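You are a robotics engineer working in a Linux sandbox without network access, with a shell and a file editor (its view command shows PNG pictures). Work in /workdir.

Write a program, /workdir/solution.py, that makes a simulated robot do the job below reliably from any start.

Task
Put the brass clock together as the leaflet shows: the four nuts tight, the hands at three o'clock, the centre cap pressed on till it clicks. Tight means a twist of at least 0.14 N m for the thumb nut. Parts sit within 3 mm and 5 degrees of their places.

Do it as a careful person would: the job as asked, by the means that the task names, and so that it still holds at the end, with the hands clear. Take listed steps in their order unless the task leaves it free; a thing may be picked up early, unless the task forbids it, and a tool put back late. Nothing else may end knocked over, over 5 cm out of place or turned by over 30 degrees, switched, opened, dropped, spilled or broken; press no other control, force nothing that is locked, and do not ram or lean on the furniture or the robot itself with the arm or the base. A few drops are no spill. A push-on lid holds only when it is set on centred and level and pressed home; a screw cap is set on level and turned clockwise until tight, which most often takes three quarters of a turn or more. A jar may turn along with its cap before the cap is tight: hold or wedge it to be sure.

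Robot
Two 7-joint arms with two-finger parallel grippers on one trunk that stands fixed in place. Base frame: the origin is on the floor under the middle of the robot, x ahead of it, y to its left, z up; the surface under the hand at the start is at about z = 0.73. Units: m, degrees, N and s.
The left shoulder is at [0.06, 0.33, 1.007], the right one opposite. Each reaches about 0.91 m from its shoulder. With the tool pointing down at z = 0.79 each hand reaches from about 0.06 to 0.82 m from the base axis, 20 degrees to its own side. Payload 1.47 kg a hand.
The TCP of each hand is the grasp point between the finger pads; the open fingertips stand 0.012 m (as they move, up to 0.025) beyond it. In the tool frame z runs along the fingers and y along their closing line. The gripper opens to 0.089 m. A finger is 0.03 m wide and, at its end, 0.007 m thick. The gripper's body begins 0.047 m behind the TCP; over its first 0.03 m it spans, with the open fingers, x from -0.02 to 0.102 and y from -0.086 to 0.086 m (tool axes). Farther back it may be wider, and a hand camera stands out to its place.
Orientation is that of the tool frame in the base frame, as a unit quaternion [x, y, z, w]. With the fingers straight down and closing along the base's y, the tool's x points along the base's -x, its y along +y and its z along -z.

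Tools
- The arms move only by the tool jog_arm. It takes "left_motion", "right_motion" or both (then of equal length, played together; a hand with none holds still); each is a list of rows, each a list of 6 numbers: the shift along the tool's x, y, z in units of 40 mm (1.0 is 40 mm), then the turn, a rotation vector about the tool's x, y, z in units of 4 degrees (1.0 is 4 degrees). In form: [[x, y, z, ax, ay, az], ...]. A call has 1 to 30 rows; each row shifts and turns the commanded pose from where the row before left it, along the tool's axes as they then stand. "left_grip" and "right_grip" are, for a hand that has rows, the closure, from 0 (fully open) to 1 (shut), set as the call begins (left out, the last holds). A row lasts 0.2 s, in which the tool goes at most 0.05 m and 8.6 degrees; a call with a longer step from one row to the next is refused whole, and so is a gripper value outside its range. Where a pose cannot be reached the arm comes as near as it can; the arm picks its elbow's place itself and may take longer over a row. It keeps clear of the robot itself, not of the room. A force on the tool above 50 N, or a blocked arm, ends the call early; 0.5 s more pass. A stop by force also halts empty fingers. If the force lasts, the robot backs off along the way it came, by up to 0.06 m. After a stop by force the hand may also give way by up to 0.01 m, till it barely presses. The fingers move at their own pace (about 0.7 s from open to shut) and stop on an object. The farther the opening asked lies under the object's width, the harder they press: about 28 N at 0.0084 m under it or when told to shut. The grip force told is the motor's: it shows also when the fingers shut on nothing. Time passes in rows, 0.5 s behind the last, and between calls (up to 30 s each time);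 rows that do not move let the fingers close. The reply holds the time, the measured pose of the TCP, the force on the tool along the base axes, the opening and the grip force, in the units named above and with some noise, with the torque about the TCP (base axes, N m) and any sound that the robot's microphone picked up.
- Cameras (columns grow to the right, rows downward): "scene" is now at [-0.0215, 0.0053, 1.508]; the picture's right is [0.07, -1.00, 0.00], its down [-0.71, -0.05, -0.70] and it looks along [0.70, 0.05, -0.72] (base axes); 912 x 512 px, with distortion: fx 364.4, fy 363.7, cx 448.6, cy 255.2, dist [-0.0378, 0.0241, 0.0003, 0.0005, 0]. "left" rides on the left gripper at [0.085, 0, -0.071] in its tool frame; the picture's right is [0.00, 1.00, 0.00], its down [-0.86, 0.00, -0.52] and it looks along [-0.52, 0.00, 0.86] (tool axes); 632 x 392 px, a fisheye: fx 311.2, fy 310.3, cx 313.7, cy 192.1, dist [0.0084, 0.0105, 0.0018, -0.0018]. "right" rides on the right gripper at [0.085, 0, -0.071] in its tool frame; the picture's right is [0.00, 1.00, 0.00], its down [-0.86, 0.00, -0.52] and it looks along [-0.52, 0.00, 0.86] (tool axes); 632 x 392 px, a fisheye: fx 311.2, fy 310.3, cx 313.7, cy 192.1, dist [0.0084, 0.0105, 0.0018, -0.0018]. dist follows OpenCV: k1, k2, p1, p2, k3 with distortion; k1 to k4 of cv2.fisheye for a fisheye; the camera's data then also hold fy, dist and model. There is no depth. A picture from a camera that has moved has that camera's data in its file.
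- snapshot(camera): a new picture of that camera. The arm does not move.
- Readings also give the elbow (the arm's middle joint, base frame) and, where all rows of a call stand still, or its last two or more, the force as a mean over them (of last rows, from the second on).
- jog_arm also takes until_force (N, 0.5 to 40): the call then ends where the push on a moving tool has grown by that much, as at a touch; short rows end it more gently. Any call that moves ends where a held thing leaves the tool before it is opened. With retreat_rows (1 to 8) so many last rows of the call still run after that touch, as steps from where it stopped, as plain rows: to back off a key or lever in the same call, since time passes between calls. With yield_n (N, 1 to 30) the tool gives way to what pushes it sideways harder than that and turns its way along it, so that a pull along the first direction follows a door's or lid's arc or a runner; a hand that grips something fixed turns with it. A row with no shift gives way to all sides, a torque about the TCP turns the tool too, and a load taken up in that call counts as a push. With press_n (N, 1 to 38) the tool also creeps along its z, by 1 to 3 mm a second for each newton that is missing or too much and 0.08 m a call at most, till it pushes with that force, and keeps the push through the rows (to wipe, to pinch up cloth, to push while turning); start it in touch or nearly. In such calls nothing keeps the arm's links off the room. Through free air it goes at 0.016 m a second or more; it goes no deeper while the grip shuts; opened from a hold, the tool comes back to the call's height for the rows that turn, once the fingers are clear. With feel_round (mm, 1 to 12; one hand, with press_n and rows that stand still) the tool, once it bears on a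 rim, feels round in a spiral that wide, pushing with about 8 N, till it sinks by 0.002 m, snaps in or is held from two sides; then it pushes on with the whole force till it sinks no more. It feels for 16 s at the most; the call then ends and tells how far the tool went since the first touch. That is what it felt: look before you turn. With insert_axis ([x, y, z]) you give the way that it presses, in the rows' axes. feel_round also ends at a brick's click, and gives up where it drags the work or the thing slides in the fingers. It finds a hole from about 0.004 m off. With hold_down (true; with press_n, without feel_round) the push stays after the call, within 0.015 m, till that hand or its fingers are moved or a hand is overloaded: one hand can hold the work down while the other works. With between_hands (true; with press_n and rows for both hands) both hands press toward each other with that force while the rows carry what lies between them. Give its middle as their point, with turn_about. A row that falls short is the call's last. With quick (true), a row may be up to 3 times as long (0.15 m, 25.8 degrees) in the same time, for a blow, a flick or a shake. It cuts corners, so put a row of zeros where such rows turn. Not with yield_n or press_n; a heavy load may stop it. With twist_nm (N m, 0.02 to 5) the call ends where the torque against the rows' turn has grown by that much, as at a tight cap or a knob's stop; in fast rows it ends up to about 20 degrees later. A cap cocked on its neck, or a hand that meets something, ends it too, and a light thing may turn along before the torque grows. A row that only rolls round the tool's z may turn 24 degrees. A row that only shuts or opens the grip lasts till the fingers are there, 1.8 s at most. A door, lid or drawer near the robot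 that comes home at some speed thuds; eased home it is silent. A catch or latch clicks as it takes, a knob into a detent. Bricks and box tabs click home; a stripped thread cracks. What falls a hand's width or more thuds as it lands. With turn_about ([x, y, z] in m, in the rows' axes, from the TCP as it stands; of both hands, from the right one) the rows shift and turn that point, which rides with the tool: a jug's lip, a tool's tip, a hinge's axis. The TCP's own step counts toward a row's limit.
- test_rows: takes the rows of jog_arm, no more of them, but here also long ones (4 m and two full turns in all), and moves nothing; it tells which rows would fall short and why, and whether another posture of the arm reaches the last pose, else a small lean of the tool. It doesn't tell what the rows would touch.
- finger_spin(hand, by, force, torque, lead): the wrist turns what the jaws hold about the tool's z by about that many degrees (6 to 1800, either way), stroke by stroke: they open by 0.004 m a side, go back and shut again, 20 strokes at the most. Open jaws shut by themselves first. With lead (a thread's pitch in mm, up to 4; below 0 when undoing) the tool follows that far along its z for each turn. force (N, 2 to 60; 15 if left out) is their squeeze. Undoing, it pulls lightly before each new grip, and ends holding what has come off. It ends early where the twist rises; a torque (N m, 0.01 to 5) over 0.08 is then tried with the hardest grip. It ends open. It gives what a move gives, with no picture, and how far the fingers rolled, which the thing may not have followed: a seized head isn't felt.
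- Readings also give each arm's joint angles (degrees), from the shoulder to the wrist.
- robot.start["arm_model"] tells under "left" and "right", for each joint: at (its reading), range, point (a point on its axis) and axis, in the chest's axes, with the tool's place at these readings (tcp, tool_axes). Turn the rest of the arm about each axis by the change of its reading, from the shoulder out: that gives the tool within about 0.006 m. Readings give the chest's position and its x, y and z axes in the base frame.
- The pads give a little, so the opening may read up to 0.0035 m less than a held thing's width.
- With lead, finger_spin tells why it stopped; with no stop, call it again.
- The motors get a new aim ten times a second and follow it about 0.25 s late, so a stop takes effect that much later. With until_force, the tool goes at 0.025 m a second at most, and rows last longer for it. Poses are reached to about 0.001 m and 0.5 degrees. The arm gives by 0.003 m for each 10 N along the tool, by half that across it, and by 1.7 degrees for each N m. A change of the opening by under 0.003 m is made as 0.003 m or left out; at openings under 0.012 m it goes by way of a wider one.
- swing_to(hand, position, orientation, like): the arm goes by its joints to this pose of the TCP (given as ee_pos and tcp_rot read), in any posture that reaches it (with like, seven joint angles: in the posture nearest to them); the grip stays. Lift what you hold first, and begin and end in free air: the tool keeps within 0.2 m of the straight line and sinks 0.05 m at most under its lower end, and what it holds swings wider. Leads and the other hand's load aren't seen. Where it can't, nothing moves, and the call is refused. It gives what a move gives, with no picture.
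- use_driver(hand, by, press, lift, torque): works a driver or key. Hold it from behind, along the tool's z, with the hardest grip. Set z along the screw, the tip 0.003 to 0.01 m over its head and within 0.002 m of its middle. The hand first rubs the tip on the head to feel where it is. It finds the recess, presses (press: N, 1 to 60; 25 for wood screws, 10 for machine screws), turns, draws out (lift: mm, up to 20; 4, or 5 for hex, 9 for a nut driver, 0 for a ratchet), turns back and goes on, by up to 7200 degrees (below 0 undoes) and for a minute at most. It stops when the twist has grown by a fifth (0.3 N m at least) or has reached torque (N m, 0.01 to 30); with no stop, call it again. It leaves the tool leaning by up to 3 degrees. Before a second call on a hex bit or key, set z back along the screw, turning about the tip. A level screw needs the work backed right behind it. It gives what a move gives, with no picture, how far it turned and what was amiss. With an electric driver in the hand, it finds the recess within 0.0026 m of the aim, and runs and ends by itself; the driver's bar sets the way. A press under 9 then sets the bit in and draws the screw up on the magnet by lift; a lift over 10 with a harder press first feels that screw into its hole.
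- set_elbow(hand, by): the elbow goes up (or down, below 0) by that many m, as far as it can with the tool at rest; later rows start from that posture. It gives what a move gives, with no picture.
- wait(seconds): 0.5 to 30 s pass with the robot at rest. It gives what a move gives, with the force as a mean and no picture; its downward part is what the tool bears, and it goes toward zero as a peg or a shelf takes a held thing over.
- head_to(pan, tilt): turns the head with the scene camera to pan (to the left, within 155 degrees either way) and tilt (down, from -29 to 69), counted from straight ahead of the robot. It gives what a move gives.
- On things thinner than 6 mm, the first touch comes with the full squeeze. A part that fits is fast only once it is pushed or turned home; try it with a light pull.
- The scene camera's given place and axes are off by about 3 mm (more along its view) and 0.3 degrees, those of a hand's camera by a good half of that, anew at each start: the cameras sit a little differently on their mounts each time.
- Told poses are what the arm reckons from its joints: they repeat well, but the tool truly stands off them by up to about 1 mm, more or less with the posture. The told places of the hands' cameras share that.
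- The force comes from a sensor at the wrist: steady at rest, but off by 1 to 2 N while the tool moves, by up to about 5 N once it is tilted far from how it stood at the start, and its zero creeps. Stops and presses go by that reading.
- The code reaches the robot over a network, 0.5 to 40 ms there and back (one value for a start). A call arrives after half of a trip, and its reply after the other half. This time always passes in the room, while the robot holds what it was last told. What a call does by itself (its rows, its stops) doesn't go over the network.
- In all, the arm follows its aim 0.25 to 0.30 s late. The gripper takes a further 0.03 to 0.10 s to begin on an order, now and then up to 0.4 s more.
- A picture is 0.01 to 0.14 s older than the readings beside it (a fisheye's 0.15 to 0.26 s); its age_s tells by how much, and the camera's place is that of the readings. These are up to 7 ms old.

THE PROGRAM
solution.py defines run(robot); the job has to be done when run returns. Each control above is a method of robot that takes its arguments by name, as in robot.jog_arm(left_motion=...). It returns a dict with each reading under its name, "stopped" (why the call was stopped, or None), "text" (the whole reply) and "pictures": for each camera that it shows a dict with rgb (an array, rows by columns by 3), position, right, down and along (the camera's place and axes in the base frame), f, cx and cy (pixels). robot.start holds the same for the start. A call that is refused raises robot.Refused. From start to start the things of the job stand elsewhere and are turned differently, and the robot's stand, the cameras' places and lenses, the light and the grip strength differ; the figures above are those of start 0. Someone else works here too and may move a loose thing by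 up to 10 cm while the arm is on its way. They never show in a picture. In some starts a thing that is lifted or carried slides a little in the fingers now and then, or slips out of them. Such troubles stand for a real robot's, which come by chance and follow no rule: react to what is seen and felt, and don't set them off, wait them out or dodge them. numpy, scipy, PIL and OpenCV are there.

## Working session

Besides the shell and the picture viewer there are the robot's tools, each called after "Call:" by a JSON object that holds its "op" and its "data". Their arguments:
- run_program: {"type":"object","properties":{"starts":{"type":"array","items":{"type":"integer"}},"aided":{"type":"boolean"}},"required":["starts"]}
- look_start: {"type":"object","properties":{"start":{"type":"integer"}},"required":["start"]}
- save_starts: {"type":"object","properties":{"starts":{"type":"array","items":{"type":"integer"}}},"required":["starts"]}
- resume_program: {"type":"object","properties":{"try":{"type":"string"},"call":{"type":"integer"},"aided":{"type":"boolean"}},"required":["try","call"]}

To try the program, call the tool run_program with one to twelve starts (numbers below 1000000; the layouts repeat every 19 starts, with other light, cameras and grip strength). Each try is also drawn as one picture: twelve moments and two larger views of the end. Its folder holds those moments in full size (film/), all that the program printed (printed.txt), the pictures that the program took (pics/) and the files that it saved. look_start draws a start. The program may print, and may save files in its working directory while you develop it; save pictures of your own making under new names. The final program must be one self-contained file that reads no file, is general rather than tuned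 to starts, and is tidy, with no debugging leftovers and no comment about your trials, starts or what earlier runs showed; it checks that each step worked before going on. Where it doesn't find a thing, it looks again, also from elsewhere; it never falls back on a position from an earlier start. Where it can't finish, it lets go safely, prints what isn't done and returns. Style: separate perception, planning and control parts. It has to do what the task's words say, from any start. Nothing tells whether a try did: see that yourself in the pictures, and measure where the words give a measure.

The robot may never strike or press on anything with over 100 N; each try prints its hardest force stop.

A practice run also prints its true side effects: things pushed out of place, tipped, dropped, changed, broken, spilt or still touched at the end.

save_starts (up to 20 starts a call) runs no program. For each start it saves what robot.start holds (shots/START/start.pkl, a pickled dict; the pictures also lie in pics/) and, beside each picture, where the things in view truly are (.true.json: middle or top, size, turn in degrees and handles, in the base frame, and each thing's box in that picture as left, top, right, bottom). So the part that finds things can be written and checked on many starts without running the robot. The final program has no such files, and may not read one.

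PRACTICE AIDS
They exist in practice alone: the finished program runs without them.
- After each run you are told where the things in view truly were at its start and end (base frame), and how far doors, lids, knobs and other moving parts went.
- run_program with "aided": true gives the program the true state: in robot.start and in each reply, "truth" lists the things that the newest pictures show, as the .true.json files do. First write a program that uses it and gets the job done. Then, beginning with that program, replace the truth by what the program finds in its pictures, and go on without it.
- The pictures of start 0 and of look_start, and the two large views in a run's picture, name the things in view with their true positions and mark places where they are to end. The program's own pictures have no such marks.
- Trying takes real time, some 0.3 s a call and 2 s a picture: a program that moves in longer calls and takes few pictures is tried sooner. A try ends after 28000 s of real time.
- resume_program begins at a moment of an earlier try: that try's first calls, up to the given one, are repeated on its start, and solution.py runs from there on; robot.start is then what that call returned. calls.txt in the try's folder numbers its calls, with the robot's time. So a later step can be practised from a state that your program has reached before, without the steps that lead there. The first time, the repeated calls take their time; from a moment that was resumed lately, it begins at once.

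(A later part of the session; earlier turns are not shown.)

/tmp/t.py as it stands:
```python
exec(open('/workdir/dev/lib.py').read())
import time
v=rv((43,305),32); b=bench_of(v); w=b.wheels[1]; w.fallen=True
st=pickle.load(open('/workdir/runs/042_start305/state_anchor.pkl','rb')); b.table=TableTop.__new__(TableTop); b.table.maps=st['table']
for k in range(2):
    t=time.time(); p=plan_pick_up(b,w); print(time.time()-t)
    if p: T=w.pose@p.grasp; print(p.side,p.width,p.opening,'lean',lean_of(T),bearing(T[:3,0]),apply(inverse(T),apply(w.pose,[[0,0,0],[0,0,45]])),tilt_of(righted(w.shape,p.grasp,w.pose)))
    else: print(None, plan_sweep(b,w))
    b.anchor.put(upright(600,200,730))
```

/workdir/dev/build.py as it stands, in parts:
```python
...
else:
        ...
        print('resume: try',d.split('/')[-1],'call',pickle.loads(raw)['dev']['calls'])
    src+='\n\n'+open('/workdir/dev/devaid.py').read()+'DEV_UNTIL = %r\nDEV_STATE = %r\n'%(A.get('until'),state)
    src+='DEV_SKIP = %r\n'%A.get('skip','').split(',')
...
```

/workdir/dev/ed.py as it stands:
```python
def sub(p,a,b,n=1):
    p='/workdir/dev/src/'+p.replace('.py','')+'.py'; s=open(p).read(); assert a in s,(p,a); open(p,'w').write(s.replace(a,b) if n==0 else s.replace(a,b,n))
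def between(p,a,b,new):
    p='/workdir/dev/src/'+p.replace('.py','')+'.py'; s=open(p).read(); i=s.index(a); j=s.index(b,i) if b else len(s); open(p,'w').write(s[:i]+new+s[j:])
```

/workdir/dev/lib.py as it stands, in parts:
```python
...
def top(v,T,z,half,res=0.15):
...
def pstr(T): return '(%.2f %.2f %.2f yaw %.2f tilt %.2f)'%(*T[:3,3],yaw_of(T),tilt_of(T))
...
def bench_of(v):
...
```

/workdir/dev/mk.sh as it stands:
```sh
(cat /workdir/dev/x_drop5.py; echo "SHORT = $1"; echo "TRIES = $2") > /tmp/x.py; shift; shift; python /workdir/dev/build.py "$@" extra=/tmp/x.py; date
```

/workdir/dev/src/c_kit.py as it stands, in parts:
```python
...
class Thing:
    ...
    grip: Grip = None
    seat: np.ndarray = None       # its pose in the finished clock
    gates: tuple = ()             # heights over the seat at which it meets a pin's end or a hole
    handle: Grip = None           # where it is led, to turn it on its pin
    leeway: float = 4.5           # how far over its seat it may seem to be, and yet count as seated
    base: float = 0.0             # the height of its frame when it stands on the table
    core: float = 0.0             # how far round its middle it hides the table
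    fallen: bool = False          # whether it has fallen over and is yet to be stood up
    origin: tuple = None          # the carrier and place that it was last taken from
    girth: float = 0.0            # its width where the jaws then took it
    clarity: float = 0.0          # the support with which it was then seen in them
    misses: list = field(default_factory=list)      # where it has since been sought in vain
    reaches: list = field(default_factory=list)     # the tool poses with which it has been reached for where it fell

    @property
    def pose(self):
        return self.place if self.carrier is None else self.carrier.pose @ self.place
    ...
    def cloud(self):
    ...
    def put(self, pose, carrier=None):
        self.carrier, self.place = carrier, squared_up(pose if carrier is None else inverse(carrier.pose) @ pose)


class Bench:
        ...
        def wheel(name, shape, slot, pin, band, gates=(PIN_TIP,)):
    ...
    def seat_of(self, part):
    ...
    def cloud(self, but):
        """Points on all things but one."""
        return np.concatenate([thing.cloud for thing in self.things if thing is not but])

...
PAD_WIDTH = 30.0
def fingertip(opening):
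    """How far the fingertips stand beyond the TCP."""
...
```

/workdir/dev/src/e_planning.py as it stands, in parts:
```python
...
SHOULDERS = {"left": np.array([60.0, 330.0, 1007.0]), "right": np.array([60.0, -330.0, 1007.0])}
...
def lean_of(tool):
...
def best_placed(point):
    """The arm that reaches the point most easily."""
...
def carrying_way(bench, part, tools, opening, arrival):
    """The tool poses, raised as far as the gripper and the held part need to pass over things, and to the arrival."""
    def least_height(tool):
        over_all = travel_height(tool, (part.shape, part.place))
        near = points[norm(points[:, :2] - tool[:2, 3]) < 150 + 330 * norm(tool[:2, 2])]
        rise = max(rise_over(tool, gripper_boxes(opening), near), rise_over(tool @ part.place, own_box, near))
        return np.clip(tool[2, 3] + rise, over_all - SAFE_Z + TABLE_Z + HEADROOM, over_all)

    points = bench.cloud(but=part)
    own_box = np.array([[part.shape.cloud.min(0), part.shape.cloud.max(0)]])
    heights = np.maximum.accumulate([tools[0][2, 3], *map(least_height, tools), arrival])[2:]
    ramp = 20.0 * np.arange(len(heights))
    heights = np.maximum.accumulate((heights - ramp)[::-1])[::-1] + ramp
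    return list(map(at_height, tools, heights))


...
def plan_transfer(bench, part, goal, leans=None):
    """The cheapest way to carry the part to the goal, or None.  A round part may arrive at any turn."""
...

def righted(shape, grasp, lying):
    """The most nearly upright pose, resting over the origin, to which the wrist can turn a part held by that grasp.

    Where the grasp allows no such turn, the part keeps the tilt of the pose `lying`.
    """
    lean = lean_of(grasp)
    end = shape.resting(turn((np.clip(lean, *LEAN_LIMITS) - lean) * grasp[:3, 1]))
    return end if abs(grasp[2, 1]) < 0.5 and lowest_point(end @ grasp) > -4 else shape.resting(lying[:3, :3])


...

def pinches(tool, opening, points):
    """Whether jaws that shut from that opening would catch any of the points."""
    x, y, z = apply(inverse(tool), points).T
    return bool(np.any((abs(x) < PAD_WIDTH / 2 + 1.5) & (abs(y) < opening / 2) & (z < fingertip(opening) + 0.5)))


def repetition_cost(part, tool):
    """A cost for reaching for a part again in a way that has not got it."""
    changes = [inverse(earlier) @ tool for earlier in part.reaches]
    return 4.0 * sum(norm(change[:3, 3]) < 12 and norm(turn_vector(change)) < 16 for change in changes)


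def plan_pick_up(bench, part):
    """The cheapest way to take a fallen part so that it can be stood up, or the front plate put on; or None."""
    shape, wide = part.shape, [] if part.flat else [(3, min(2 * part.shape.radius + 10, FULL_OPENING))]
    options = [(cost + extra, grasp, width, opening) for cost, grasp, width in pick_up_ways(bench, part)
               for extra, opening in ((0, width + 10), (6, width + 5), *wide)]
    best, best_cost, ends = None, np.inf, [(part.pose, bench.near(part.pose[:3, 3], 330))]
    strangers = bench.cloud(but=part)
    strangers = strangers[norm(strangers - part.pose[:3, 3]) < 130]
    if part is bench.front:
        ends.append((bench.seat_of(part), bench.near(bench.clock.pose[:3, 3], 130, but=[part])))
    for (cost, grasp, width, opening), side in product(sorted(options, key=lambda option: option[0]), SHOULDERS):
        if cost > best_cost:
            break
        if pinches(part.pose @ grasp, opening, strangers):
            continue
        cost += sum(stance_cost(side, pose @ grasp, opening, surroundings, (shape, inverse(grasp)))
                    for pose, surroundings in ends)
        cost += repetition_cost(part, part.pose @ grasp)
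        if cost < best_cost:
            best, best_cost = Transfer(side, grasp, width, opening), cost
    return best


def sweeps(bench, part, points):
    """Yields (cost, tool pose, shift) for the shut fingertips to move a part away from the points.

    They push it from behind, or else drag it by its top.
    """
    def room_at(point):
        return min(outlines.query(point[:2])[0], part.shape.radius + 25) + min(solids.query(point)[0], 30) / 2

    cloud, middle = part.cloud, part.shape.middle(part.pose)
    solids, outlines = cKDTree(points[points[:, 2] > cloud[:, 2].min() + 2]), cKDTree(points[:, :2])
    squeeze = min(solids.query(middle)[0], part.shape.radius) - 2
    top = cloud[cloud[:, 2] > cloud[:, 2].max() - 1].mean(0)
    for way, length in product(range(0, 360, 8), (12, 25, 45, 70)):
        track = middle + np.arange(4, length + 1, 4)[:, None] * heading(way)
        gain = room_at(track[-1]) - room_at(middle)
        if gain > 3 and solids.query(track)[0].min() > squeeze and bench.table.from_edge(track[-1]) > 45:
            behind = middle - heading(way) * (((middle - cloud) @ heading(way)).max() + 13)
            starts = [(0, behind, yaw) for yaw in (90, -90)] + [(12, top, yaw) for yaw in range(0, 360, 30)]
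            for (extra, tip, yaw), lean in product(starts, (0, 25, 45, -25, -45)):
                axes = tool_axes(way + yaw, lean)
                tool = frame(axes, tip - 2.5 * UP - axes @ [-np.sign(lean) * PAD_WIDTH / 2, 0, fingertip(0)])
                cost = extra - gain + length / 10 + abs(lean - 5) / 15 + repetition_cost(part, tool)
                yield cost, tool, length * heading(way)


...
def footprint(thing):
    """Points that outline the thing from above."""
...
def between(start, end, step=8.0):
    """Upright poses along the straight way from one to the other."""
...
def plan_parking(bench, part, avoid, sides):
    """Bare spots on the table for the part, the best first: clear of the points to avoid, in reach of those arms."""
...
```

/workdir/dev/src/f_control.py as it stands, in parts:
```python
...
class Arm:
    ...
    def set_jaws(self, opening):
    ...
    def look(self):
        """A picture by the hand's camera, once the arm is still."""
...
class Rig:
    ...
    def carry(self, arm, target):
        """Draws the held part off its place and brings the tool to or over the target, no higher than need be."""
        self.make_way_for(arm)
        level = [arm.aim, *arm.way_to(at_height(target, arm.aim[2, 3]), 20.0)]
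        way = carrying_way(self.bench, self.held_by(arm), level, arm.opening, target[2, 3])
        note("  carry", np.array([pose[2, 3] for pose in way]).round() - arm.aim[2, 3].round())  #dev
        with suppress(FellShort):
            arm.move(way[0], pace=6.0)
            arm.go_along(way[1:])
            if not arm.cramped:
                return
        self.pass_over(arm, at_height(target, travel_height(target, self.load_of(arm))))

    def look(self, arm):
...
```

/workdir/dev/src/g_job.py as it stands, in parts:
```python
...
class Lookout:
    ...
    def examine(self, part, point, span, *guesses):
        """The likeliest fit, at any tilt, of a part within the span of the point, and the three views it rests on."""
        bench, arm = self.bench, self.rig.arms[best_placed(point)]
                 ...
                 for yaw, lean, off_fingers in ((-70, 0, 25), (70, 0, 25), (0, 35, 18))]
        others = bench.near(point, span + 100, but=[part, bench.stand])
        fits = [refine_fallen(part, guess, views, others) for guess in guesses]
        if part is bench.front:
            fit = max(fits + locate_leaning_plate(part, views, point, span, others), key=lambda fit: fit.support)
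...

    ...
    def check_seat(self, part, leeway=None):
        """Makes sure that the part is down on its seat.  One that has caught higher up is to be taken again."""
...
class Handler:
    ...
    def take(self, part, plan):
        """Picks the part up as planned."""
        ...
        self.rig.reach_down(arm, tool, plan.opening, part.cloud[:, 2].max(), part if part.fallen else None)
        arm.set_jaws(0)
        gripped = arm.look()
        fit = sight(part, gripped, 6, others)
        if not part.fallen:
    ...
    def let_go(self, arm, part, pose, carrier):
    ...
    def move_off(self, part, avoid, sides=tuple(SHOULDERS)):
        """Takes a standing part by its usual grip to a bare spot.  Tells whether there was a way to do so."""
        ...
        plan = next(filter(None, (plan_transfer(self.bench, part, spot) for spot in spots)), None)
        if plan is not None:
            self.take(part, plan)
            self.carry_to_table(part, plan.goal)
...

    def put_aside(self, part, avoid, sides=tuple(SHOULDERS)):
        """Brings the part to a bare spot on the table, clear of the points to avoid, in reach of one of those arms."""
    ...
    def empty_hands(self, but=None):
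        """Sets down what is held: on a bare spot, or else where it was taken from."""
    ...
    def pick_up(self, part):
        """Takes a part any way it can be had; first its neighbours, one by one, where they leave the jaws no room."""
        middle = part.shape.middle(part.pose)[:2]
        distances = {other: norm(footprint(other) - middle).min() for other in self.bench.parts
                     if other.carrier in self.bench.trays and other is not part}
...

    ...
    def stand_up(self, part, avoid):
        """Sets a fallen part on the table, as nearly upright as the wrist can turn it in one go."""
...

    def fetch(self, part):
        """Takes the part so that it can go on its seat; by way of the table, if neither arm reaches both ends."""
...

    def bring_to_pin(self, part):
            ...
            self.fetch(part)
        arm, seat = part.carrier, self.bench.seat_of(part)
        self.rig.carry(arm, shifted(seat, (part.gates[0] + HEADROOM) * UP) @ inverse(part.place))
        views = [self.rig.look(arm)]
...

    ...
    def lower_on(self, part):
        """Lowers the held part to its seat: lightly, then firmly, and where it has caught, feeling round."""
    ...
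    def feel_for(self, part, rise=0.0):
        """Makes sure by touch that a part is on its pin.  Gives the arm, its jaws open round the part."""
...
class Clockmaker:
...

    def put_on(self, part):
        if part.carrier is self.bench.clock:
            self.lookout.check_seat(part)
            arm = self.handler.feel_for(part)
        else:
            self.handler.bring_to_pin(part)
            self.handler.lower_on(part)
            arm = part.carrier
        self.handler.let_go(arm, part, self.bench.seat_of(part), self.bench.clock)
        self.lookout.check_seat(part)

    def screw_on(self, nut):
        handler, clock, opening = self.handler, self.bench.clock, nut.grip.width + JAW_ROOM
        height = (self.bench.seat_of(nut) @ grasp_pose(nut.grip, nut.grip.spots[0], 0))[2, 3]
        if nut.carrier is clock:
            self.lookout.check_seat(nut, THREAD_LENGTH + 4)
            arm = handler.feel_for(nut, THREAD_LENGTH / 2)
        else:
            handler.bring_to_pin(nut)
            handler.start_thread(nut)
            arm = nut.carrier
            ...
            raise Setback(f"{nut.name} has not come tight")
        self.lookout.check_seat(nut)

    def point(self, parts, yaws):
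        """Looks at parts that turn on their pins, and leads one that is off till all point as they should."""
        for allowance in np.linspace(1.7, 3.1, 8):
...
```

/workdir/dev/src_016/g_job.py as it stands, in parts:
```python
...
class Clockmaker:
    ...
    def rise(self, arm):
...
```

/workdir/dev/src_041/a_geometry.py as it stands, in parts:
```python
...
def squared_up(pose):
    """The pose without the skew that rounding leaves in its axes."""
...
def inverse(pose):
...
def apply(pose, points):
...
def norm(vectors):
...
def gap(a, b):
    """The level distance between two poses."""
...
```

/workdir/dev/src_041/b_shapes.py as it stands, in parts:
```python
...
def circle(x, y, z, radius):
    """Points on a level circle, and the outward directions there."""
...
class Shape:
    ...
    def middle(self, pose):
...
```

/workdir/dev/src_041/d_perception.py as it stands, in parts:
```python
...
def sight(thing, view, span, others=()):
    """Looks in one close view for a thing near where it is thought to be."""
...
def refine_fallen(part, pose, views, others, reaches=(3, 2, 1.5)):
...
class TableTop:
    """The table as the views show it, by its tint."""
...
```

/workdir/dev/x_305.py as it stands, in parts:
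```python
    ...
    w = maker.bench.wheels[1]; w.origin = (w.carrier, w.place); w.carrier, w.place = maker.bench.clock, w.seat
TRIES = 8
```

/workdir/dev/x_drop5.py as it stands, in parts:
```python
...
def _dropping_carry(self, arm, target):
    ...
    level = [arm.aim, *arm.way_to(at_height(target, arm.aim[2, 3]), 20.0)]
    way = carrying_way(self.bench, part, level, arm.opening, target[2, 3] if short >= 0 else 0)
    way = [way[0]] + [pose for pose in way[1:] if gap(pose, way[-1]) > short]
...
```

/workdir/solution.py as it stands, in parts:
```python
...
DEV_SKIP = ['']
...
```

```bash
cd /workdir; python - <<'E'
exec(open('/workdir/dev/ed.py').read())
between('e_planning.py','def pinches(','def repetition_cost','''def pinches(tool, opening, width, points):
    """Whether jaws that shut from that opening to that width would catch any of the points."""
    x, y, z = apply(inverse(tool), points).T
    swept = (width / 2 - 0.8 < abs(y)) & (abs(y) < opening / 2)
    return bool(np.any(swept & (abs(x) < PAD_WIDTH / 2 + 1) & (z < fingertip(width) + 0.5)))


''')
sub('e_planning.py','pinches(part.pose @ grasp, opening, strangers)','pinches(part.pose @ grasp, opening, width, strangers)')
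sub('e_planning.py','''def sweeps(bench, part, points):''','''def neighbours(bench, part):
    """The parts near a fallen one that can be taken away: the nearest first, but the clock's wheels from the top."""
    holders = bench.trays + [bench.clock] * (part in (*bench.wheels, *bench.pillars))
    distances = {other: norm(footprint(other) - part.shape.middle(part.pose)[:2]).min()
                 for other in bench.parts if other.carrier in holders and other is not part}
    train = [wheel for wheel in bench.wheels if wheel in distances and wheel.carrier is bench.clock]
    for lower, upper in zip(train, train[1:]):
        distances[upper] = min(distances[upper], distances[lower] - 1)
    return [other for other in sorted(distances, key=distances.get) if distances[other] < 55]


def sweeps(bench, part, points):''')
sub('e_planning.py','''def righted(shape''','''def plan_fitting(bench, part):
    """The cheapest way to carry the part to its seat, or None.  A nut needs an upright tool, to be turned."""
    return plan_transfer(bench, part, bench.seat_of(part), (0,) if part in bench.nuts else None)


def righted(shape''')
between('g_job.py','''        middle = part.shape.middle(part.pose)[:2]
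        distances''','''        if plan is not None:
            part.reaches''','''        avoid = np.r_[footprint(self.bench.clock), circle(*part.shape.middle(part.pose), 60)[0][:, :2]]
        plan = plan_pick_up(self.bench, part)
        for other in neighbours(self.bench, part):
            if plan is None and self.move_off(other, avoid):
                plan = plan_pick_up(self.bench, part)
            elif other in self.bench.wheels and other.carrier is self.bench.clock:
                break
''')
between('g_job.py','''    def fetch(self, part):''','''        arm, seat = part.carrier, self.bench.seat_of(part)
        self.rig.carry''','''    def make_ready(self, part):
        """Stands the part up if it has fallen, and moves it if neither arm reaches both it and its seat."""
        bench = self.bench
        if part is bench.front:
            return
        if part.fallen:
            self.stand_up(part, footprint(bench.clock))
        if part.carrier in (None, *bench.trays) and plan_fitting(bench, part) is None:
            self.empty_hands()
            self.put_aside(part, footprint(bench.clock), [best_placed(bench.seat_of(part)[:3, 3])])

    def fetch(self, part):
        """Takes the part so that it can go on its seat."""
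        plan = plan_fitting(self.bench, part)
        self.empty_hands()
        if part is self.bench.front and (part.fallen or plan is None):
            self.pick_up(part)
            part.fallen = False
            return self.rig.rise(part.carrier, pace=5.0)
        self.take(part, plan)
        part.seat = inverse(self.bench.clock.pose) @ plan.goal

    def bring_to_pin(self, part):
        """Brings the part to just over its pin, and lines the two up by sight."""
        if not isinstance(part.carrier, Arm):
            self.fetch(part)
''')
sub('g_job.py','''        plan = plan_fitting(self.bench, part)
        self.empty_hands()
''','''        self.empty_hands()
        plan = plan_fitting(self.bench, part)
''')
between('g_job.py','''    def put_on(self, part):''','''    def screw_on''','''    def put_on(self, part):
        """Puts the part on; before it, any that had to come off again to get at it."""
        bench, handler = self.bench, self.handler
        handler.make_ready(part)
        for earlier in bench.parts[:bench.parts.index(part)]:
            if not earlier.seated:
                self.put_on(earlier)
        if part.carrier is bench.clock:
            self.lookout.check_seat(part)
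            arm = handler.feel_for(part)
        else:
            handler.bring_to_pin(part)
            handler.lower_on(part)
            arm = part.carrier
        handler.let_go(arm, part, bench.seat_of(part), bench.clock)
        self.lookout.check_seat(part)
        part.seated = True

''')
sub('g_job.py','''        else:
            handler.bring_to_pin(nut)''','''        else:
            handler.make_ready(nut)
            handler.bring_to_pin(nut)''')
sub('g_job.py','''        self.lookout.check_seat(nut)

''','''        self.lookout.check_seat(nut)
        nut.seated = True

''')
sub('g_job.py','''        arm.set_jaws(0)
        gripped = arm.look()
''','''        arm.set_jaws(0)
        gripped, part.seated = arm.look(), False
''')
sub('c_kit.py','''    origin: tuple = None ''','''    seated: bool = False          # whether it has been put on the clock and checked there
    origin: tuple = None ''')
s=open('/workdir/dev/devaid.py').read()
if 'seated' not in s: open('/workdir/dev/devaid.py','w').write(s.rstrip('\n')+'\n    for p in maker.bench.parts: p.seated = p.carrier is maker.bench.clock\n')
E
tail -3 dev/devaid.py; grep -n "^def circle" -A6 dev/src/b_shapes.py; grep -n "bring_to_pin\|\.fetch(" dev/src/*.py; cat >> /tmp/t.py <<'E'
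b=bench_of(v); b.table=TableTop.__new__(TableTop); b.table.maps=st['table']; w=b.wheels[1]; w.fallen=True
print([n.name for n in neighbours(b,w)])
spots=islice(plan_parking(b,b.anchor,footprint(b.clock),tuple(SHOULDERS)),0,60,5)
p=next(filter(None,(plan_transfer(b,b.anchor,s) for s in spots)),None); print(p and (p.side,lean_of(p.grasp),pstr(p.goal)))
E
python /tmp/t.py
```

```text
    for s, v in state["arms"].items(): vars(maker.rig.arms[s]).update(v)
    for n, p in state.get("seats", {}).items(): named[n].seat = p
    for p in maker.bench.parts: p.seated = p.carrier is maker.bench.clock
32:def circle(x, y, z, radius):
33-    """Points on a level circle, and the outward directions there."""
34-    count = int(np.clip(4 * radius, 14, 72))
35-    angles = np.arange(count) * 2 * np.pi / count
36-    outward = np.c_[np.cos(angles), np.sin(angles), np.zeros(count)]
37-    return [x, y, z] + radius * outward, outward
38-
dev/src/g_job.py:352:    def bring_to_pin(self, part):
dev/src/g_job.py:355:            self.fetch(part)
dev/src/g_job.py:545:            handler.bring_to_pin(part)
dev/src/g_job.py:560:            handler.bring_to_pin(nut)
0.5225043296813965
None None
0.5352199077606201
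None ('left', array([[ -0.1 ,  -0.99,  -0.1 , 640.44],
       [ -0.7 ,   0.14,  -0.7 ,  13.88],
       [  0.71,   0.  ,  -0.71, 804.85],
       [  0.  ,   0.  ,   0.  ,   1.  ]]), array([-16.86,  41.72,   0.  ]))
['anchor']
('left', 0.0, '(660.00 140.00 730.00 yaw -104.96 tilt 0.00)')
```

```bash
cd /workdir; python - <<'E'
exec(open('/workdir/dev/ed.py').read())
between('e_planning.py','def pinches(','def repetition_cost','''def pinches(tool, opening, width, points):
    """Whether jaws that shut from that opening to that width would catch any of the points."""
    x, y, z = apply(inverse(tool), points).T
    swept = (width / 2 <= abs(y)) & (abs(y) < opening / 2)
    return bool(np.any(swept & (abs(x) < PAD_WIDTH / 2 + 1) & (z < fingertip(width) + 0.5)))


''')
sub('e_planning.py','''    strangers = bench.cloud(but=part)
    strangers = strangers[norm(strangers - part.pose[:3, 3]) < 130]
''','''    fixed, loose = bench.cloud(but=bench.parts), bench.cloud(but=[part, bench.clock, bench.stand, *bench.trays])
''')
sub('e_planning.py','''        if pinches(part.pose @ grasp, opening, width, strangers):
            continue
''','''        if pinches(part.pose @ grasp, opening, width + 5, fixed) or pinches(part.pose @ grasp, opening, 0, loose):
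            continue
''')
sub('e_planning.py','bench.cloud(but=part)','bench.cloud(but=[part])',0)
sub('c_kit.py','''        """Points on all things but one."""
        return np.concatenate([thing.cloud for thing in self.things if thing is not but])''','''        return np.concatenate([thing.cloud for thing in self.things if thing not in but])''')
E
python /tmp/t.py
```

```text
0.5170884132385254
None None
0.5659801959991455
right 9 44.3 lean 5.000000000000008 55.712205476943 [[ -9.54  -0.    21.45]
 [-53.21  -0.    32.33]] 109.00057743801834
['anchor']
('left', 0.0, '(660.00 140.00 730.00 yaw -104.96 tilt 0.00)')
```

```bash
cd /workdir; sed -i 's/^TRIES = 8/    w.seated = False\nTRIES = 8/' dev/x_305.py; cat dev/x_305.py; python dev/build.py from=042_start305:anchor until=escape_wheel extra=dev/x_305.py
```

```text
_restore = dev_restore
def dev_restore(maker):
    _restore(maker)
    for arm in maker.rig.arms.values():
        arm.rest(); arm.trust_reading(0.0)
    w = maker.bench.wheels[1]; w.origin = (w.carrier, w.place); w.carrier, w.place = maker.bench.clock, w.seat
    w.seated = False
TRIES = 8
resume: try 042_start305 call 108
```

Call:
{"op": "resume_program", "data": {"try": "041_start305", "call": 122, "aided": true}}

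```text
start 305: the program ran to its end; ended at 962 s after 309 calls; force stops 0; side effects: none; picture: runs/044_start305/film.png
truly, at the start (base frame, m): clock back plate middle [0.791, 0.06, 0.783], turned -78.0 degrees; spring barrel middle [0.698, 0.415, 0.767], turned -82.0 degrees; escape wheel middle [0.618, 0.313, 0.767], turned -82.0 degrees; clock anchor middle [0.606, 0.399, 0.767], turned -82.0 degrees; large clock wheel middle [0.711, 0.321, 0.767], turned -82.0 degrees; medium clock wheel middle [0.722, 0.236, 0.767], turned -82.0 degrees; hour wheel middle [0.628, 0.234, 0.752], turned -82.0 degrees; clock pillar middle [0.663, -0.142, 0.767], turned -98.0 degrees; clock pillar middle [0.656, -0.187, 0.767], turned -98.0 degrees; clock pillar middle [0.649, -0.232, 0.767], turned -98.0 degrees; clock pillar middle [0.643, -0.276, 0.767], turned -98.0 degrees; hour hand middle [0.616, -0.322, 0.748], turned -98.0 degrees; minute hand middle [0.616, -0.363, 0.748], turned -98.0 degrees; clock front plate middle [0.827, -0.129, 0.752], turned -88.0 degrees; clock dial middle [0.815, -0.299, 0.739], turned -86.0 degrees; thumb nut middle [0.605, -0.134, 0.75], turned -98.0 degrees
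truly, at the end (base frame, m): clock back plate middle [0.622, 0.005, 0.783], turned -89.0 degrees; spring barrel middle [0.698, 0.415, 0.767], turned -82.0 degrees; escape wheel middle [0.634, 0.002, 0.758], turned -40.0 degrees; clock anchor middle [0.655, 0.026, 0.769], turned -132.0 degrees; large clock wheel middle [0.711, 0.321, 0.767], turned -82.0 degrees; medium clock wheel middle [0.722, 0.236, 0.767], turned -82.0 degrees; hour wheel middle [0.628, 0.234, 0.752], turned -82.0 degrees; clock pillar middle [0.663, -0.142, 0.767], turned -98.0 degrees; clock pillar middle [0.656, -0.187, 0.767], turned -98.0 degrees; clock pillar middle [0.649, -0.232, 0.767], turned -98.0 degrees; clock pillar middle [0.643, -0.276, 0.767], turned -98.0 degrees; hour hand middle [0.616, -0.322, 0.748], turned -98.0 degrees; minute hand middle [0.616, -0.363, 0.748], turned -98.0 degrees; clock front plate middle [0.827, -0.129, 0.752], turned -88.0 degrees; clock dial middle [0.815, -0.299, 0.739], turned -86.0 degrees; thumb nut middle [0.605, -0.134, 0.75], turned -98.0 degrees
Setback: the escape wheel is not where it was
Setback: the anchor is not where it was
Setback: the escape wheel is not where it was
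Setback: the escape wheel is not where it was
Setback: the escape wheel is not where it was
Setback: the escape wheel is not where it was
Setback: the escape wheel is not where it was
Setback: the escape wheel is not where it was
Not done: put on the escape wheel
```

```bash
cd /workdir; cut -c1-210 runs/044_start305/notes.txt | grep -v "carry\|sink\|in hand\|hold\|spin\|thread\|SWUNG"
```

```text
c113 v18   clock (614.95 5.13 746.02 yaw 1.45) s0.90 n628 [-0.70 1.29 0.02]
c113 v18   seated 0.35 101 (-0.16 -0.16 2.15 yaw -0.00)
c116 v19   clock (615.17 5.16 745.93 yaw 1.36) s0.86 n766 [0.22 0.03 -0.07]
c116 v19   seated 0.33 99 (0.06 -0.00 -0.86 yaw -0.00)
c119 v20   clock (615.23 5.16 746.04 yaw 1.45) s0.82 n754 [0.06 -0.01 0.04]
c119 v20   seated 0.29 101 (0.06 -0.03 -0.56 yaw 0.00)
c122 v21   clock (615.15 4.93 745.96 yaw 1.44) s0.85 n749 [-0.08 -0.23 -0.04]
c122 v21   seated 0.31 100 (-0.09 -0.07 1.23 yaw 0.00)
c122 v21 SETBACK the escape wheel is not where it was
c138 v25 find escape wheel (703.59 -122.15 730.00 yaw -0.00) s0.18 n100 (648.98 -3.82 744.00 yaw 0.00) s0.00 n0 (590.19 -114.89 744.00 yaw 0.00) s0.29 n101 was (648.98 -3.82 746.00 yaw 1.44)
c147 v28   examined escape wheel (645.77 19.61 764.22 yaw -124.96 tilt 108.3) s0.59 n313 middle [633.90 1.91 757.17] heading -124
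c158 v31   examined escape wheel (646.28 19.78 765.75 yaw -126.23 tilt 111.3) s0.58 n294 middle [634.33 2.60 757.61] heading -125
c158 v31   found escape wheel (646.28 19.78 765.75 yaw -126.23 tilt 111.3)
c161 v32 take anchor left yaw 30 lean 0 (657.89 28.70 746.03 yaw -104.63) s0.52 n151 [0.40 0.70 0.03]
c161 v32 SETBACK the anchor is not where it was
c179 v36 find anchor (714.54 7.63 730.00 yaw -172.45) s0.18 n165 (657.49 28.00 744.00 yaw 0.00) s0.00 n0 (657.49 28.00 744.00 yaw 0.00) s0.00 n0 was (657.49 28.00 746.00 yaw -104.96)
c188 v39   examined anchor (657.51 28.34 746.52 yaw -131.57 tilt 0.4) s0.85 n519 middle [657.54 28.50 768.97] heading 80
c197 v42   examined anchor (657.62 28.40 746.98 yaw -131.48 tilt 0.5) s0.83 n518 middle [657.69 28.60 769.43] heading 71
c197 v42   found anchor (657.62 28.40 746.00 yaw -131.48)
c197 v42 SETBACK the escape wheel is not where it was
c213 v46 find escape wheel (703.00 -123.03 730.00 yaw -0.00) s0.24 n100 (648.98 -3.82 744.00 yaw 0.00) s0.00 n0 (590.00 -115.89 744.00 yaw -0.00) s0.29 n100 was (646.28 19.78 765.75 yaw -126.23 tilt 111.3)
c226 v49   examined escape wheel (645.36 19.64 764.65 yaw -125.70 tilt 108.1) s0.61 n315 middle [633.29 2.04 757.69] heading -124
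c241 v52   examined escape wheel (646.52 18.86 766.00 yaw -128.23 tilt 109.3) s0.50 n288 middle [633.96 1.79 758.58] heading -126
c241 v52 SETBACK the escape wheel is not where it was
c261 v56 find escape wheel (891.22 -149.92 730.00 yaw -0.00) s0.31 n62 (612.83 197.07 744.00 yaw 0.00) s0.49 n98 (590.41 -114.65 744.00 yaw 0.00) s0.36 n101 was (646.28 19.78 765.75 yaw -126.23 tilt 111.3)
c270 v59   examined escape wheel (634.50 18.07 761.33 yaw -109.74 tilt 86.5) s0.45 n205 middle [626.93 -3.02 762.70] heading -110
c283 v62   examined escape wheel (645.82 19.24 765.90 yaw -124.19 tilt 109.4) s0.65 n300 middle [633.51 2.01 758.45] heading -126
c283 v62   found escape wheel (645.82 19.24 765.90 yaw -124.19 tilt 109.4)
c283 v62 SETBACK the escape wheel is not where it was
c301 v66 find escape wheel (890.45 -162.63 730.00 yaw 0.00) s0.23 n100 (609.79 193.24 744.00 yaw 0.00) s0.38 n99 (584.06 -194.54 744.00 yaw -0.00) s0.41 n99 was (645.82 19.24 765.90 yaw -124.19 tilt 109.4)
c314 v69   examined escape wheel (634.47 -14.23 786.08 yaw 11.90 tilt 144.2) s0.52 n198 middle [646.39 -8.74 767.87] heading 25
c323 v72   examined escape wheel (645.54 19.16 765.23 yaw -125.69 tilt 108.0) s0.63 n316 middle [633.47 1.55 758.28] heading -124
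c323 v72   found escape wheel (645.54 19.16 765.23 yaw -125.69 tilt 108.0)
c323 v72 SETBACK the escape wheel is not where it was
c345 v76 find escape wheel (886.47 -162.68 730.00 yaw -0.00) s0.29 n100 (575.53 420.17 744.00 yaw 0.00) s0.19 n104 (610.73 -339.34 744.00 yaw -0.00) s0.26 n100 was (645.54 19.16 765.23 yaw -125.69 tilt 108.0)
c358 v79   examined escape wheel (642.90 9.16 747.53 yaw -50.00 tilt 18.4) s0.47 n209 middle [647.35 3.63 768.83] heading -51
c373 v82   examined escape wheel (646.94 19.18 766.41 yaw -124.55 tilt 111.8) s0.56 n291 middle [634.73 2.29 758.08] heading -126
c373 v82   found escape wheel (646.94 19.18 766.41 yaw -124.55 tilt 111.8)
c373 v82 SETBACK the escape wheel is not where it was
c393 v86 find escape wheel (884.87 -155.53 730.00 yaw 0.00) s0.21 n101 (610.66 196.39 744.00 yaw -0.00) s0.53 n99 (590.39 -115.29 744.00 yaw -0.00) s0.39 n101 was (646.94 19.18 766.41 yaw -124.55 tilt 111.8)
c404 v89   examined escape wheel (635.73 4.51 756.50 yaw 56.97 tilt 60.3) s0.52 n234 middle [647.20 20.26 767.63] heading 54
c413 v92   examined escape wheel (648.40 19.00 778.94 yaw -128.03 tilt 134.3) s0.48 n319 middle [638.32 6.49 763.27] heading -129
c413 v92 SETBACK the escape wheel is not where it was
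c417 v92 END ['put on the escape wheel']
```

```bash
cd /workdir; python - <<'E'
exec(open('/workdir/dev/ed.py').read())
between('e_planning.py','    holders = bench.trays','    for lower, upper in zip(train','''    inner = {*bench.wheels, *bench.pillars}
    distances = {other: norm(footprint(other) - part.shape.middle(part.pose)[:2]).min() for other in bench.parts
                 if (other.carrier in bench.trays or {part, other} <= inner) and other is not part and not other.fallen}
    train = [wheel for wheel in bench.wheels if wheel in distances and gap(wheel.pose, bench.seat_of(wheel)) < 3]
''')
sub('g_job.py','''        gripped, part.seated = arm.look(), False
''','''        gripped = arm.look()
''')
sub('c_kit.py','''squared_up(pose if carrier is None else inverse(carrier.pose) @ pose)
''','''squared_up(pose if carrier is None else inverse(carrier.pose) @ pose)
        self.seated = False
''')
sub('c_kit.py','# whether it has been put on the clock and checked there','# whether it has been checked on its seat, and not moved since')
sub('g_job.py','''        fits = [refine_fallen(part, guess, views, others) for guess in guesses]
''','''        fits = [refine_fallen(part, guess, views, others) for guess in guesses + (part.pose,) * part.fallen]
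''')
E
grep -n "\.put(" dev/src/g_job.py | cut -c1-150;  python dev/build.py from=042_start305:anchor until=escape_wheel extra=dev/x_305.py
```

```text
40:            thing.put(at_height(fit.pose, level))
42:                bench.stand.put(thing.pose)
57:                return tray.put(fit.pose)
69:            thing.put(fit.pose, tray)
90:        part.put(pose if part.fallen else upright(*pose[:2, 3], height, yaw_of(pose)))
140:        clock.put(fits[-1].pose)
157:        clock.put(upright(*fit.pose[:2, 3], TABLE_Z + BACK_HEIGHT, yaw_of(fit.pose)))
180:            part.put(fit.pose)
199:        part.put(arm.pose @ inverse(view.tool) @ sight_in_jaws(part, view).pose, arm)
221:        part.put(at_height(fit.pose, resting), part.carrier)
238:        part.put(fit.pose, arm)
242:        part.put(pose, carrier)
318:        part.put(shifted(part.pose, shift))
501:            part.put(upright(*lost[:2, 3], TABLE_Z + part.base, yaw_of(lost)))
563:            nut.put(self.bench.seat_of(nut), clock)
resume: try 042_start305 call 108
```

Call:
{"op": "resume_program", "data": {"try": "041_start305", "call": 122, "aided": true}}

```text
start 305: the program ran to its end; ended at 692 s after 250 calls; force stops 0; side effects: none; picture: runs/045_start305/film.png
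truly, at the start (base frame, m): clock back plate middle [0.791, 0.06, 0.783], turned -78.0 degrees; spring barrel middle [0.698, 0.415, 0.767], turned -82.0 degrees; escape wheel middle [0.618, 0.313, 0.767], turned -82.0 degrees; clock anchor middle [0.606, 0.399, 0.767], turned -82.0 degrees; large clock wheel middle [0.711, 0.321, 0.767], turned -82.0 degrees; medium clock wheel middle [0.722, 0.236, 0.767], turned -82.0 degrees; hour wheel middle [0.628, 0.234, 0.752], turned -82.0 degrees; clock pillar middle [0.663, -0.142, 0.767], turned -98.0 degrees; clock pillar middle [0.656, -0.187, 0.767], turned -98.0 degrees; clock pillar middle [0.649, -0.232, 0.767], turned -98.0 degrees; clock pillar middle [0.643, -0.276, 0.767], turned -98.0 degrees; hour hand middle [0.616, -0.322, 0.748], turned -98.0 degrees; minute hand middle [0.616, -0.363, 0.748], turned -98.0 degrees; clock front plate middle [0.827, -0.129, 0.752], turned -88.0 degrees; clock dial middle [0.815, -0.299, 0.739], turned -86.0 degrees; thumb nut middle [0.605, -0.134, 0.75], turned -98.0 degrees
truly, at the end (base frame, m): clock back plate middle [0.621, 0.004, 0.783], turned -89.0 degrees; spring barrel middle [0.698, 0.415, 0.767], turned -82.0 degrees; escape wheel middle [0.648, -0.006, 0.769], turned -138.0 degrees; clock anchor middle [0.656, 0.024, 0.769], turned -105.0 degrees; large clock wheel middle [0.711, 0.321, 0.767], turned -82.0 degrees; medium clock wheel middle [0.722, 0.236, 0.767], turned -82.0 degrees; hour wheel middle [0.628, 0.234, 0.752], turned -82.0 degrees; clock pillar middle [0.663, -0.142, 0.767], turned -98.0 degrees; clock pillar middle [0.656, -0.187, 0.767], turned -98.0 degrees; clock pillar middle [0.649, -0.232, 0.767], turned -98.0 degrees; clock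 pillar middle [0.643, -0.276, 0.767], turned -98.0 degrees; hour hand middle [0.616, -0.322, 0.748], turned -98.0 degrees; minute hand middle [0.616, -0.363, 0.748], turned -98.0 degrees; clock front plate middle [0.827, -0.129, 0.752], turned -88.0 degrees; clock dial middle [0.815, -0.299, 0.739], turned -86.0 degrees; thumb nut middle [0.605, -0.134, 0.75], turned -98.0 degrees
Setback: the escape wheel is not where it was
Setback: the anchor is not where it was
Setback: the escape wheel is not where it was
The clock is together.
```

```bash
cd /workdir; cut -c1-210 runs/045_start305/notes.txt | grep -v "carry\|clock (\|in hand\|hold\|spin\|thread\|SWUNG\| find "
```

```text
c113 v18   seated 0.35 101 (-0.16 -0.16 2.15 yaw -0.00)
c116 v19   seated 0.32 99 (0.03 0.14 0.48 yaw -0.00)
c119 v20   seated 0.29 100 (0.09 -0.11 0.95 yaw -0.00)
c122 v21   seated 0.40 100 (-0.19 -0.10 1.76 yaw 0.00)
c122 v21 SETBACK the escape wheel is not where it was
c147 v28   examined escape wheel (645.44 19.04 765.72 yaw -123.22 tilt 108.2) s0.63 n313 middle [633.28 1.51 758.72] heading -125
c158 v31   examined escape wheel (646.69 19.30 765.92 yaw -123.99 tilt 110.0) s0.56 n284 middle [634.48 2.10 758.23] heading -125
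c158 v31   found escape wheel (646.69 19.30 765.92 yaw -123.99 tilt 110.0)
c161 v32 take anchor left yaw 30 lean 0 (658.00 28.71 746.03 yaw -104.55) s0.51 n151 [0.38 0.62 0.03]
c161 v32 SETBACK the anchor is not where it was
c188 v39   examined anchor (657.82 28.48 746.61 yaw -131.51 tilt 0.2) s0.83 n518 middle [657.81 28.56 769.06] heading 101
c197 v42   examined anchor (657.60 28.68 746.92 yaw -131.07 tilt 0.2) s0.82 n519 middle [657.65 28.63 769.37] heading -44
c197 v42   found anchor (657.60 28.68 746.00 yaw -131.07)
c200 v43 take anchor left yaw 34 lean 0 (657.08 28.20 745.96 yaw -131.63) s0.81 n168 [-0.52 -0.48 -0.04]
c208 v44   gripped w 9.2 off [0.65 -0.27 0.17] F [0.50 -0.20 0.10] (657.59 29.11 745.98 yaw -127.32) s0.76 n66 moved [0.51 0.91 -0.02]
c208 v44 park (720.00 130.00 730.00 yaw -131.07)
c212 v44   set down [0.14 -1.28 2.04] [0.40 0.00 0.60] lean -0 (720.00 130.00 730.00 yaw -131.07)
c220 v45 take escape wheel right yaw 55 lean 5 (646.35 17.60 765.92 yaw -126.29 tilt 110.0) s0.47 n114 [-0.34 -1.69 -0.00]
c228 v46   gripped w 9.7 off [0.79 0.11 -1.01] F [1.20 1.90 -0.10] (646.26 18.13 765.92 yaw -125.52 tilt 110.0) s0.36 n21 moved [-0.10 0.53 0.00]
c228 v46 park (728.13 -310.54 750.20 yaw -111.29 tilt 110.0)
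c232 v46   set down [0.82 -0.79 -0.74] [0.20 -0.40 0.00] lean 5 (728.13 -310.54 750.20 yaw -111.29 tilt 110.0)
c235 v46 SETBACK the escape wheel is not where it was
c266 v53   examined escape wheel (728.57 -313.89 748.06 yaw -112.06 tilt 108.7) s0.57 n355 middle [719.78 -333.27 740.88] heading -114
c275 v56   examined escape wheel (728.06 -313.55 749.88 yaw -117.02 tilt 111.0) s0.67 n353 middle [719.24 -332.55 741.82] heading -115
c275 v56   found escape wheel (728.06 -313.55 749.88 yaw -117.02 tilt 111.0)
c278 v57 take escape wheel right yaw 65 lean 65 (729.44 -313.96 749.90 yaw -118.73 tilt 111.1) s0.81 n111 [1.38 -0.42 0.02]
c286 v58   gripped w 9.7 off [-0.37 -0.64 -1.21] F [1.10 -2.30 -0.90] (729.62 -313.83 749.88 yaw -119.12 tilt 111.1) s0.52 n82 moved [0.18 0.14 0.00]
c286 v58 park (730.01 -240.37 730.08 yaw 89.99 tilt 0.9)
c291 v58   set down [0.65 -0.39 -0.18] [0.80 -1.20 0.00] lean -45 (730.01 -240.37 730.08 yaw 89.99 tilt 0.9)
c299 v59 take anchor left yaw -41 lean 0 (719.81 128.75 729.99 yaw -129.27) s0.78 n176 [-0.19 -1.25 -0.01]
c307 v60   gripped w 10.1 off [-0.22 -0.73 -0.20] F [0.30 0.20 0.10] (720.68 129.34 729.98 yaw -129.68) s0.97 n87 moved [0.87 0.58 -0.02]
c319 v62   sink 3.00 [0.39 -0.04 -0.13] F [0.50 0.40 0.40]
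c324 v63   seated 0.76 176 (-0.30 0.11 -0.21 yaw -0.55)
c329 v64 take escape wheel right yaw 15 lean -0 (731.44 -240.97 730.07 yaw 89.99) s0.77 n100 [1.42 -0.60 -0.00]
c337 v65   gripped w 10.1 off [-0.35 0.74 0.08] F [0.00 -0.10 -0.30] (731.49 -241.65 730.07 yaw 89.99) s0.77 n69 moved [0.05 -0.67 -0.00]
c349 v67   sink 3.00 [0.24 -0.17 -0.13] F [0.00 -0.10 0.10]
c354 v68   seated 0.71 99 (-0.23 -0.05 0.17 yaw -0.00)
c354 v68 == done put on the escape wheel t=685
c358 v68 END []
```

```bash
cd /workdir; cp -r dev/src dev/src_045; python - <<'E'
s=open('/workdir/dev/devaid.py').read()
s=s.replace("p.seated = p.carrier is maker.bench.clock","p.seated = p.carrier is maker.bench.clock or p.name.replace(' ', '_') in DEV_SKIP")
open('/workdir/dev/devaid.py','w').write(s)
s=open('/workdir/dev/x_drop5.py').read()
s=s.replace("target[2, 3] if short >= 0 else 0)","target[2, 3])")
open('/workdir/dev/x_drop5.py','w').write(s)
E
sh dev/mk.sh '{"dial": [(2,1)], "hour wheel": [(0,0)], "hour hand": [(2.5,1)], "minute hand": [(0,0)], "cap": [(1,0.5)]}' 7 from=032_start205:front_plate skip=nut_1,nut_2,nut_3,nut_4
```

```text
resume: try 032_start205 call 385
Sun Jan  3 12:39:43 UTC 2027
```

Call:
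{"op": "resume_program", "data": {"try": "032_start205", "call": 385, "aided": true}}

```text
start 205: the program ran to its end; ended at 781 s after 139 calls; force stops 0; side effects: none; picture: runs/046_start205/film.png
truly, at the start (base frame, m): clock back plate middle [0.793, 0.053, 0.783], turned -89.0 degrees; spring barrel middle [0.753, 0.381, 0.767], turned -112.0 degrees; escape wheel middle [0.633, 0.334, 0.767], turned -112.0 degrees; clock anchor middle [0.666, 0.414, 0.767], turned -112.0 degrees; large clock wheel middle [0.717, 0.294, 0.767], turned -112.0 degrees; medium clock wheel middle [0.684, 0.215, 0.767], turned -112.0 degrees; hour wheel middle [0.602, 0.26, 0.752], turned -112.0 degrees; clock pillar middle [0.639, -0.084, 0.767], turned -93.0 degrees; clock pillar middle [0.636, -0.129, 0.767], turned -93.0 degrees; clock pillar middle [0.634, -0.174, 0.767], turned -93.0 degrees; clock pillar middle [0.632, -0.219, 0.767], turned -93.0 degrees; hour hand middle [0.61, -0.267, 0.748], turned -93.0 degrees; minute hand middle [0.614, -0.309, 0.748], turned -93.0 degrees; clock front plate middle [0.827, -0.14, 0.752], turned -88.0 degrees; clock dial middle [0.876, -0.31, 0.739], turned -87.0 degrees; thumb nut middle [0.581, -0.082, 0.75], turned -93.0 degrees
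truly, at the end (base frame, m): clock back plate middle [0.623, 0.036, 0.783], turned -98.0 degrees; spring barrel middle [0.588, 0.059, 0.769], turned -137.0 degrees; escape wheel middle [0.648, 0.023, 0.769], turned -135.0 degrees; clock anchor middle [0.66, 0.051, 0.769], turned -112.0 degrees; large clock wheel middle [0.615, 0.037, 0.769], turned -132.0 degrees; medium clock wheel middle [0.625, 0.006, 0.769], turned -163.0 degrees; hour wheel middle [0.602, 0.26, 0.752], turned -112.0 degrees; clock pillar middle [0.685, 0.086, 0.769], turned -91.0 degrees; clock pillar middle [0.669, -0.029, 0.769], turned -88.0 degrees; clock pillar middle [0.562, 0.104, 0.769], turned -76.0 degrees; clock pillar middle [0.547, -0.012, 0.769], turned -75.0 degrees; hour hand middle [0.61, -0.267, 0.748], turned -93.0 degrees; minute hand middle [0.614, -0.309, 0.748], turned -93.0 degrees; clock front plate middle [0.624, 0.036, 0.796], turned -98.0 degrees; clock dial middle [0.623, 0.049, 0.795], turned -101.0 degrees; thumb nut middle [0.581, -0.082, 0.75], turned -93.0 degrees
Setback: dropped for the test
Setback: the back plate is not where it was
Setback: the back plate is not where it was
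Setback: the back plate is not where it was
Setback: the back plate is not where it was
Setback: the back plate is not where it was
Setback: the back plate is not where it was
Not done: put on the dial; put on the hour wheel; put on the hour hand; put on the minute hand; set the hands to three o'clock; press the cap on; check the hands and the cap
```

```bash
cd /workdir; cut -c1-190 runs/046_start205/notes.txt | grep -v "carry\|clock (\|in hand\|hold\|spin\|thread\|SWUNG\| find "
```

```text
c389 v66 take dial right yaw 18 lean 30 (875.69 -310.68 729.65 yaw 2.85) s0.98 n370 [-2.43 1.13 -0.35]
c397 v67   gripped w 17.1 off [-0.18 -0.59 0.19] F [-0.30 -0.30 0.30] (875.43 -310.71 730.07 yaw 2.86) s0.86 n256 moved [-0.25 -0.03 0.07]
c404 v68 DROP dial (1.53 1.29 105.98 yaw -0.00) [([623.0, 49.0, 795.0], -101.0, 8)]
c404 v68 SETBACK dropped for the test
c406 v68 LOST dial (617.69 37.35 852.19 yaw -7.93 tilt 0.2)
c410 v70   seated 0.21 236 (-0.07 -0.04 2.94 yaw 1.43)
c413 v71 SETBACK the back plate is not where it was
c436 v76 SETBACK the back plate is not where it was
c457 v81 SETBACK the back plate is not where it was
c478 v86 SETBACK the back plate is not where it was
c499 v91 SETBACK the back plate is not where it was
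c520 v96 SETBACK the back plate is not where it was
c524 v96 END ['put on the dial']
```

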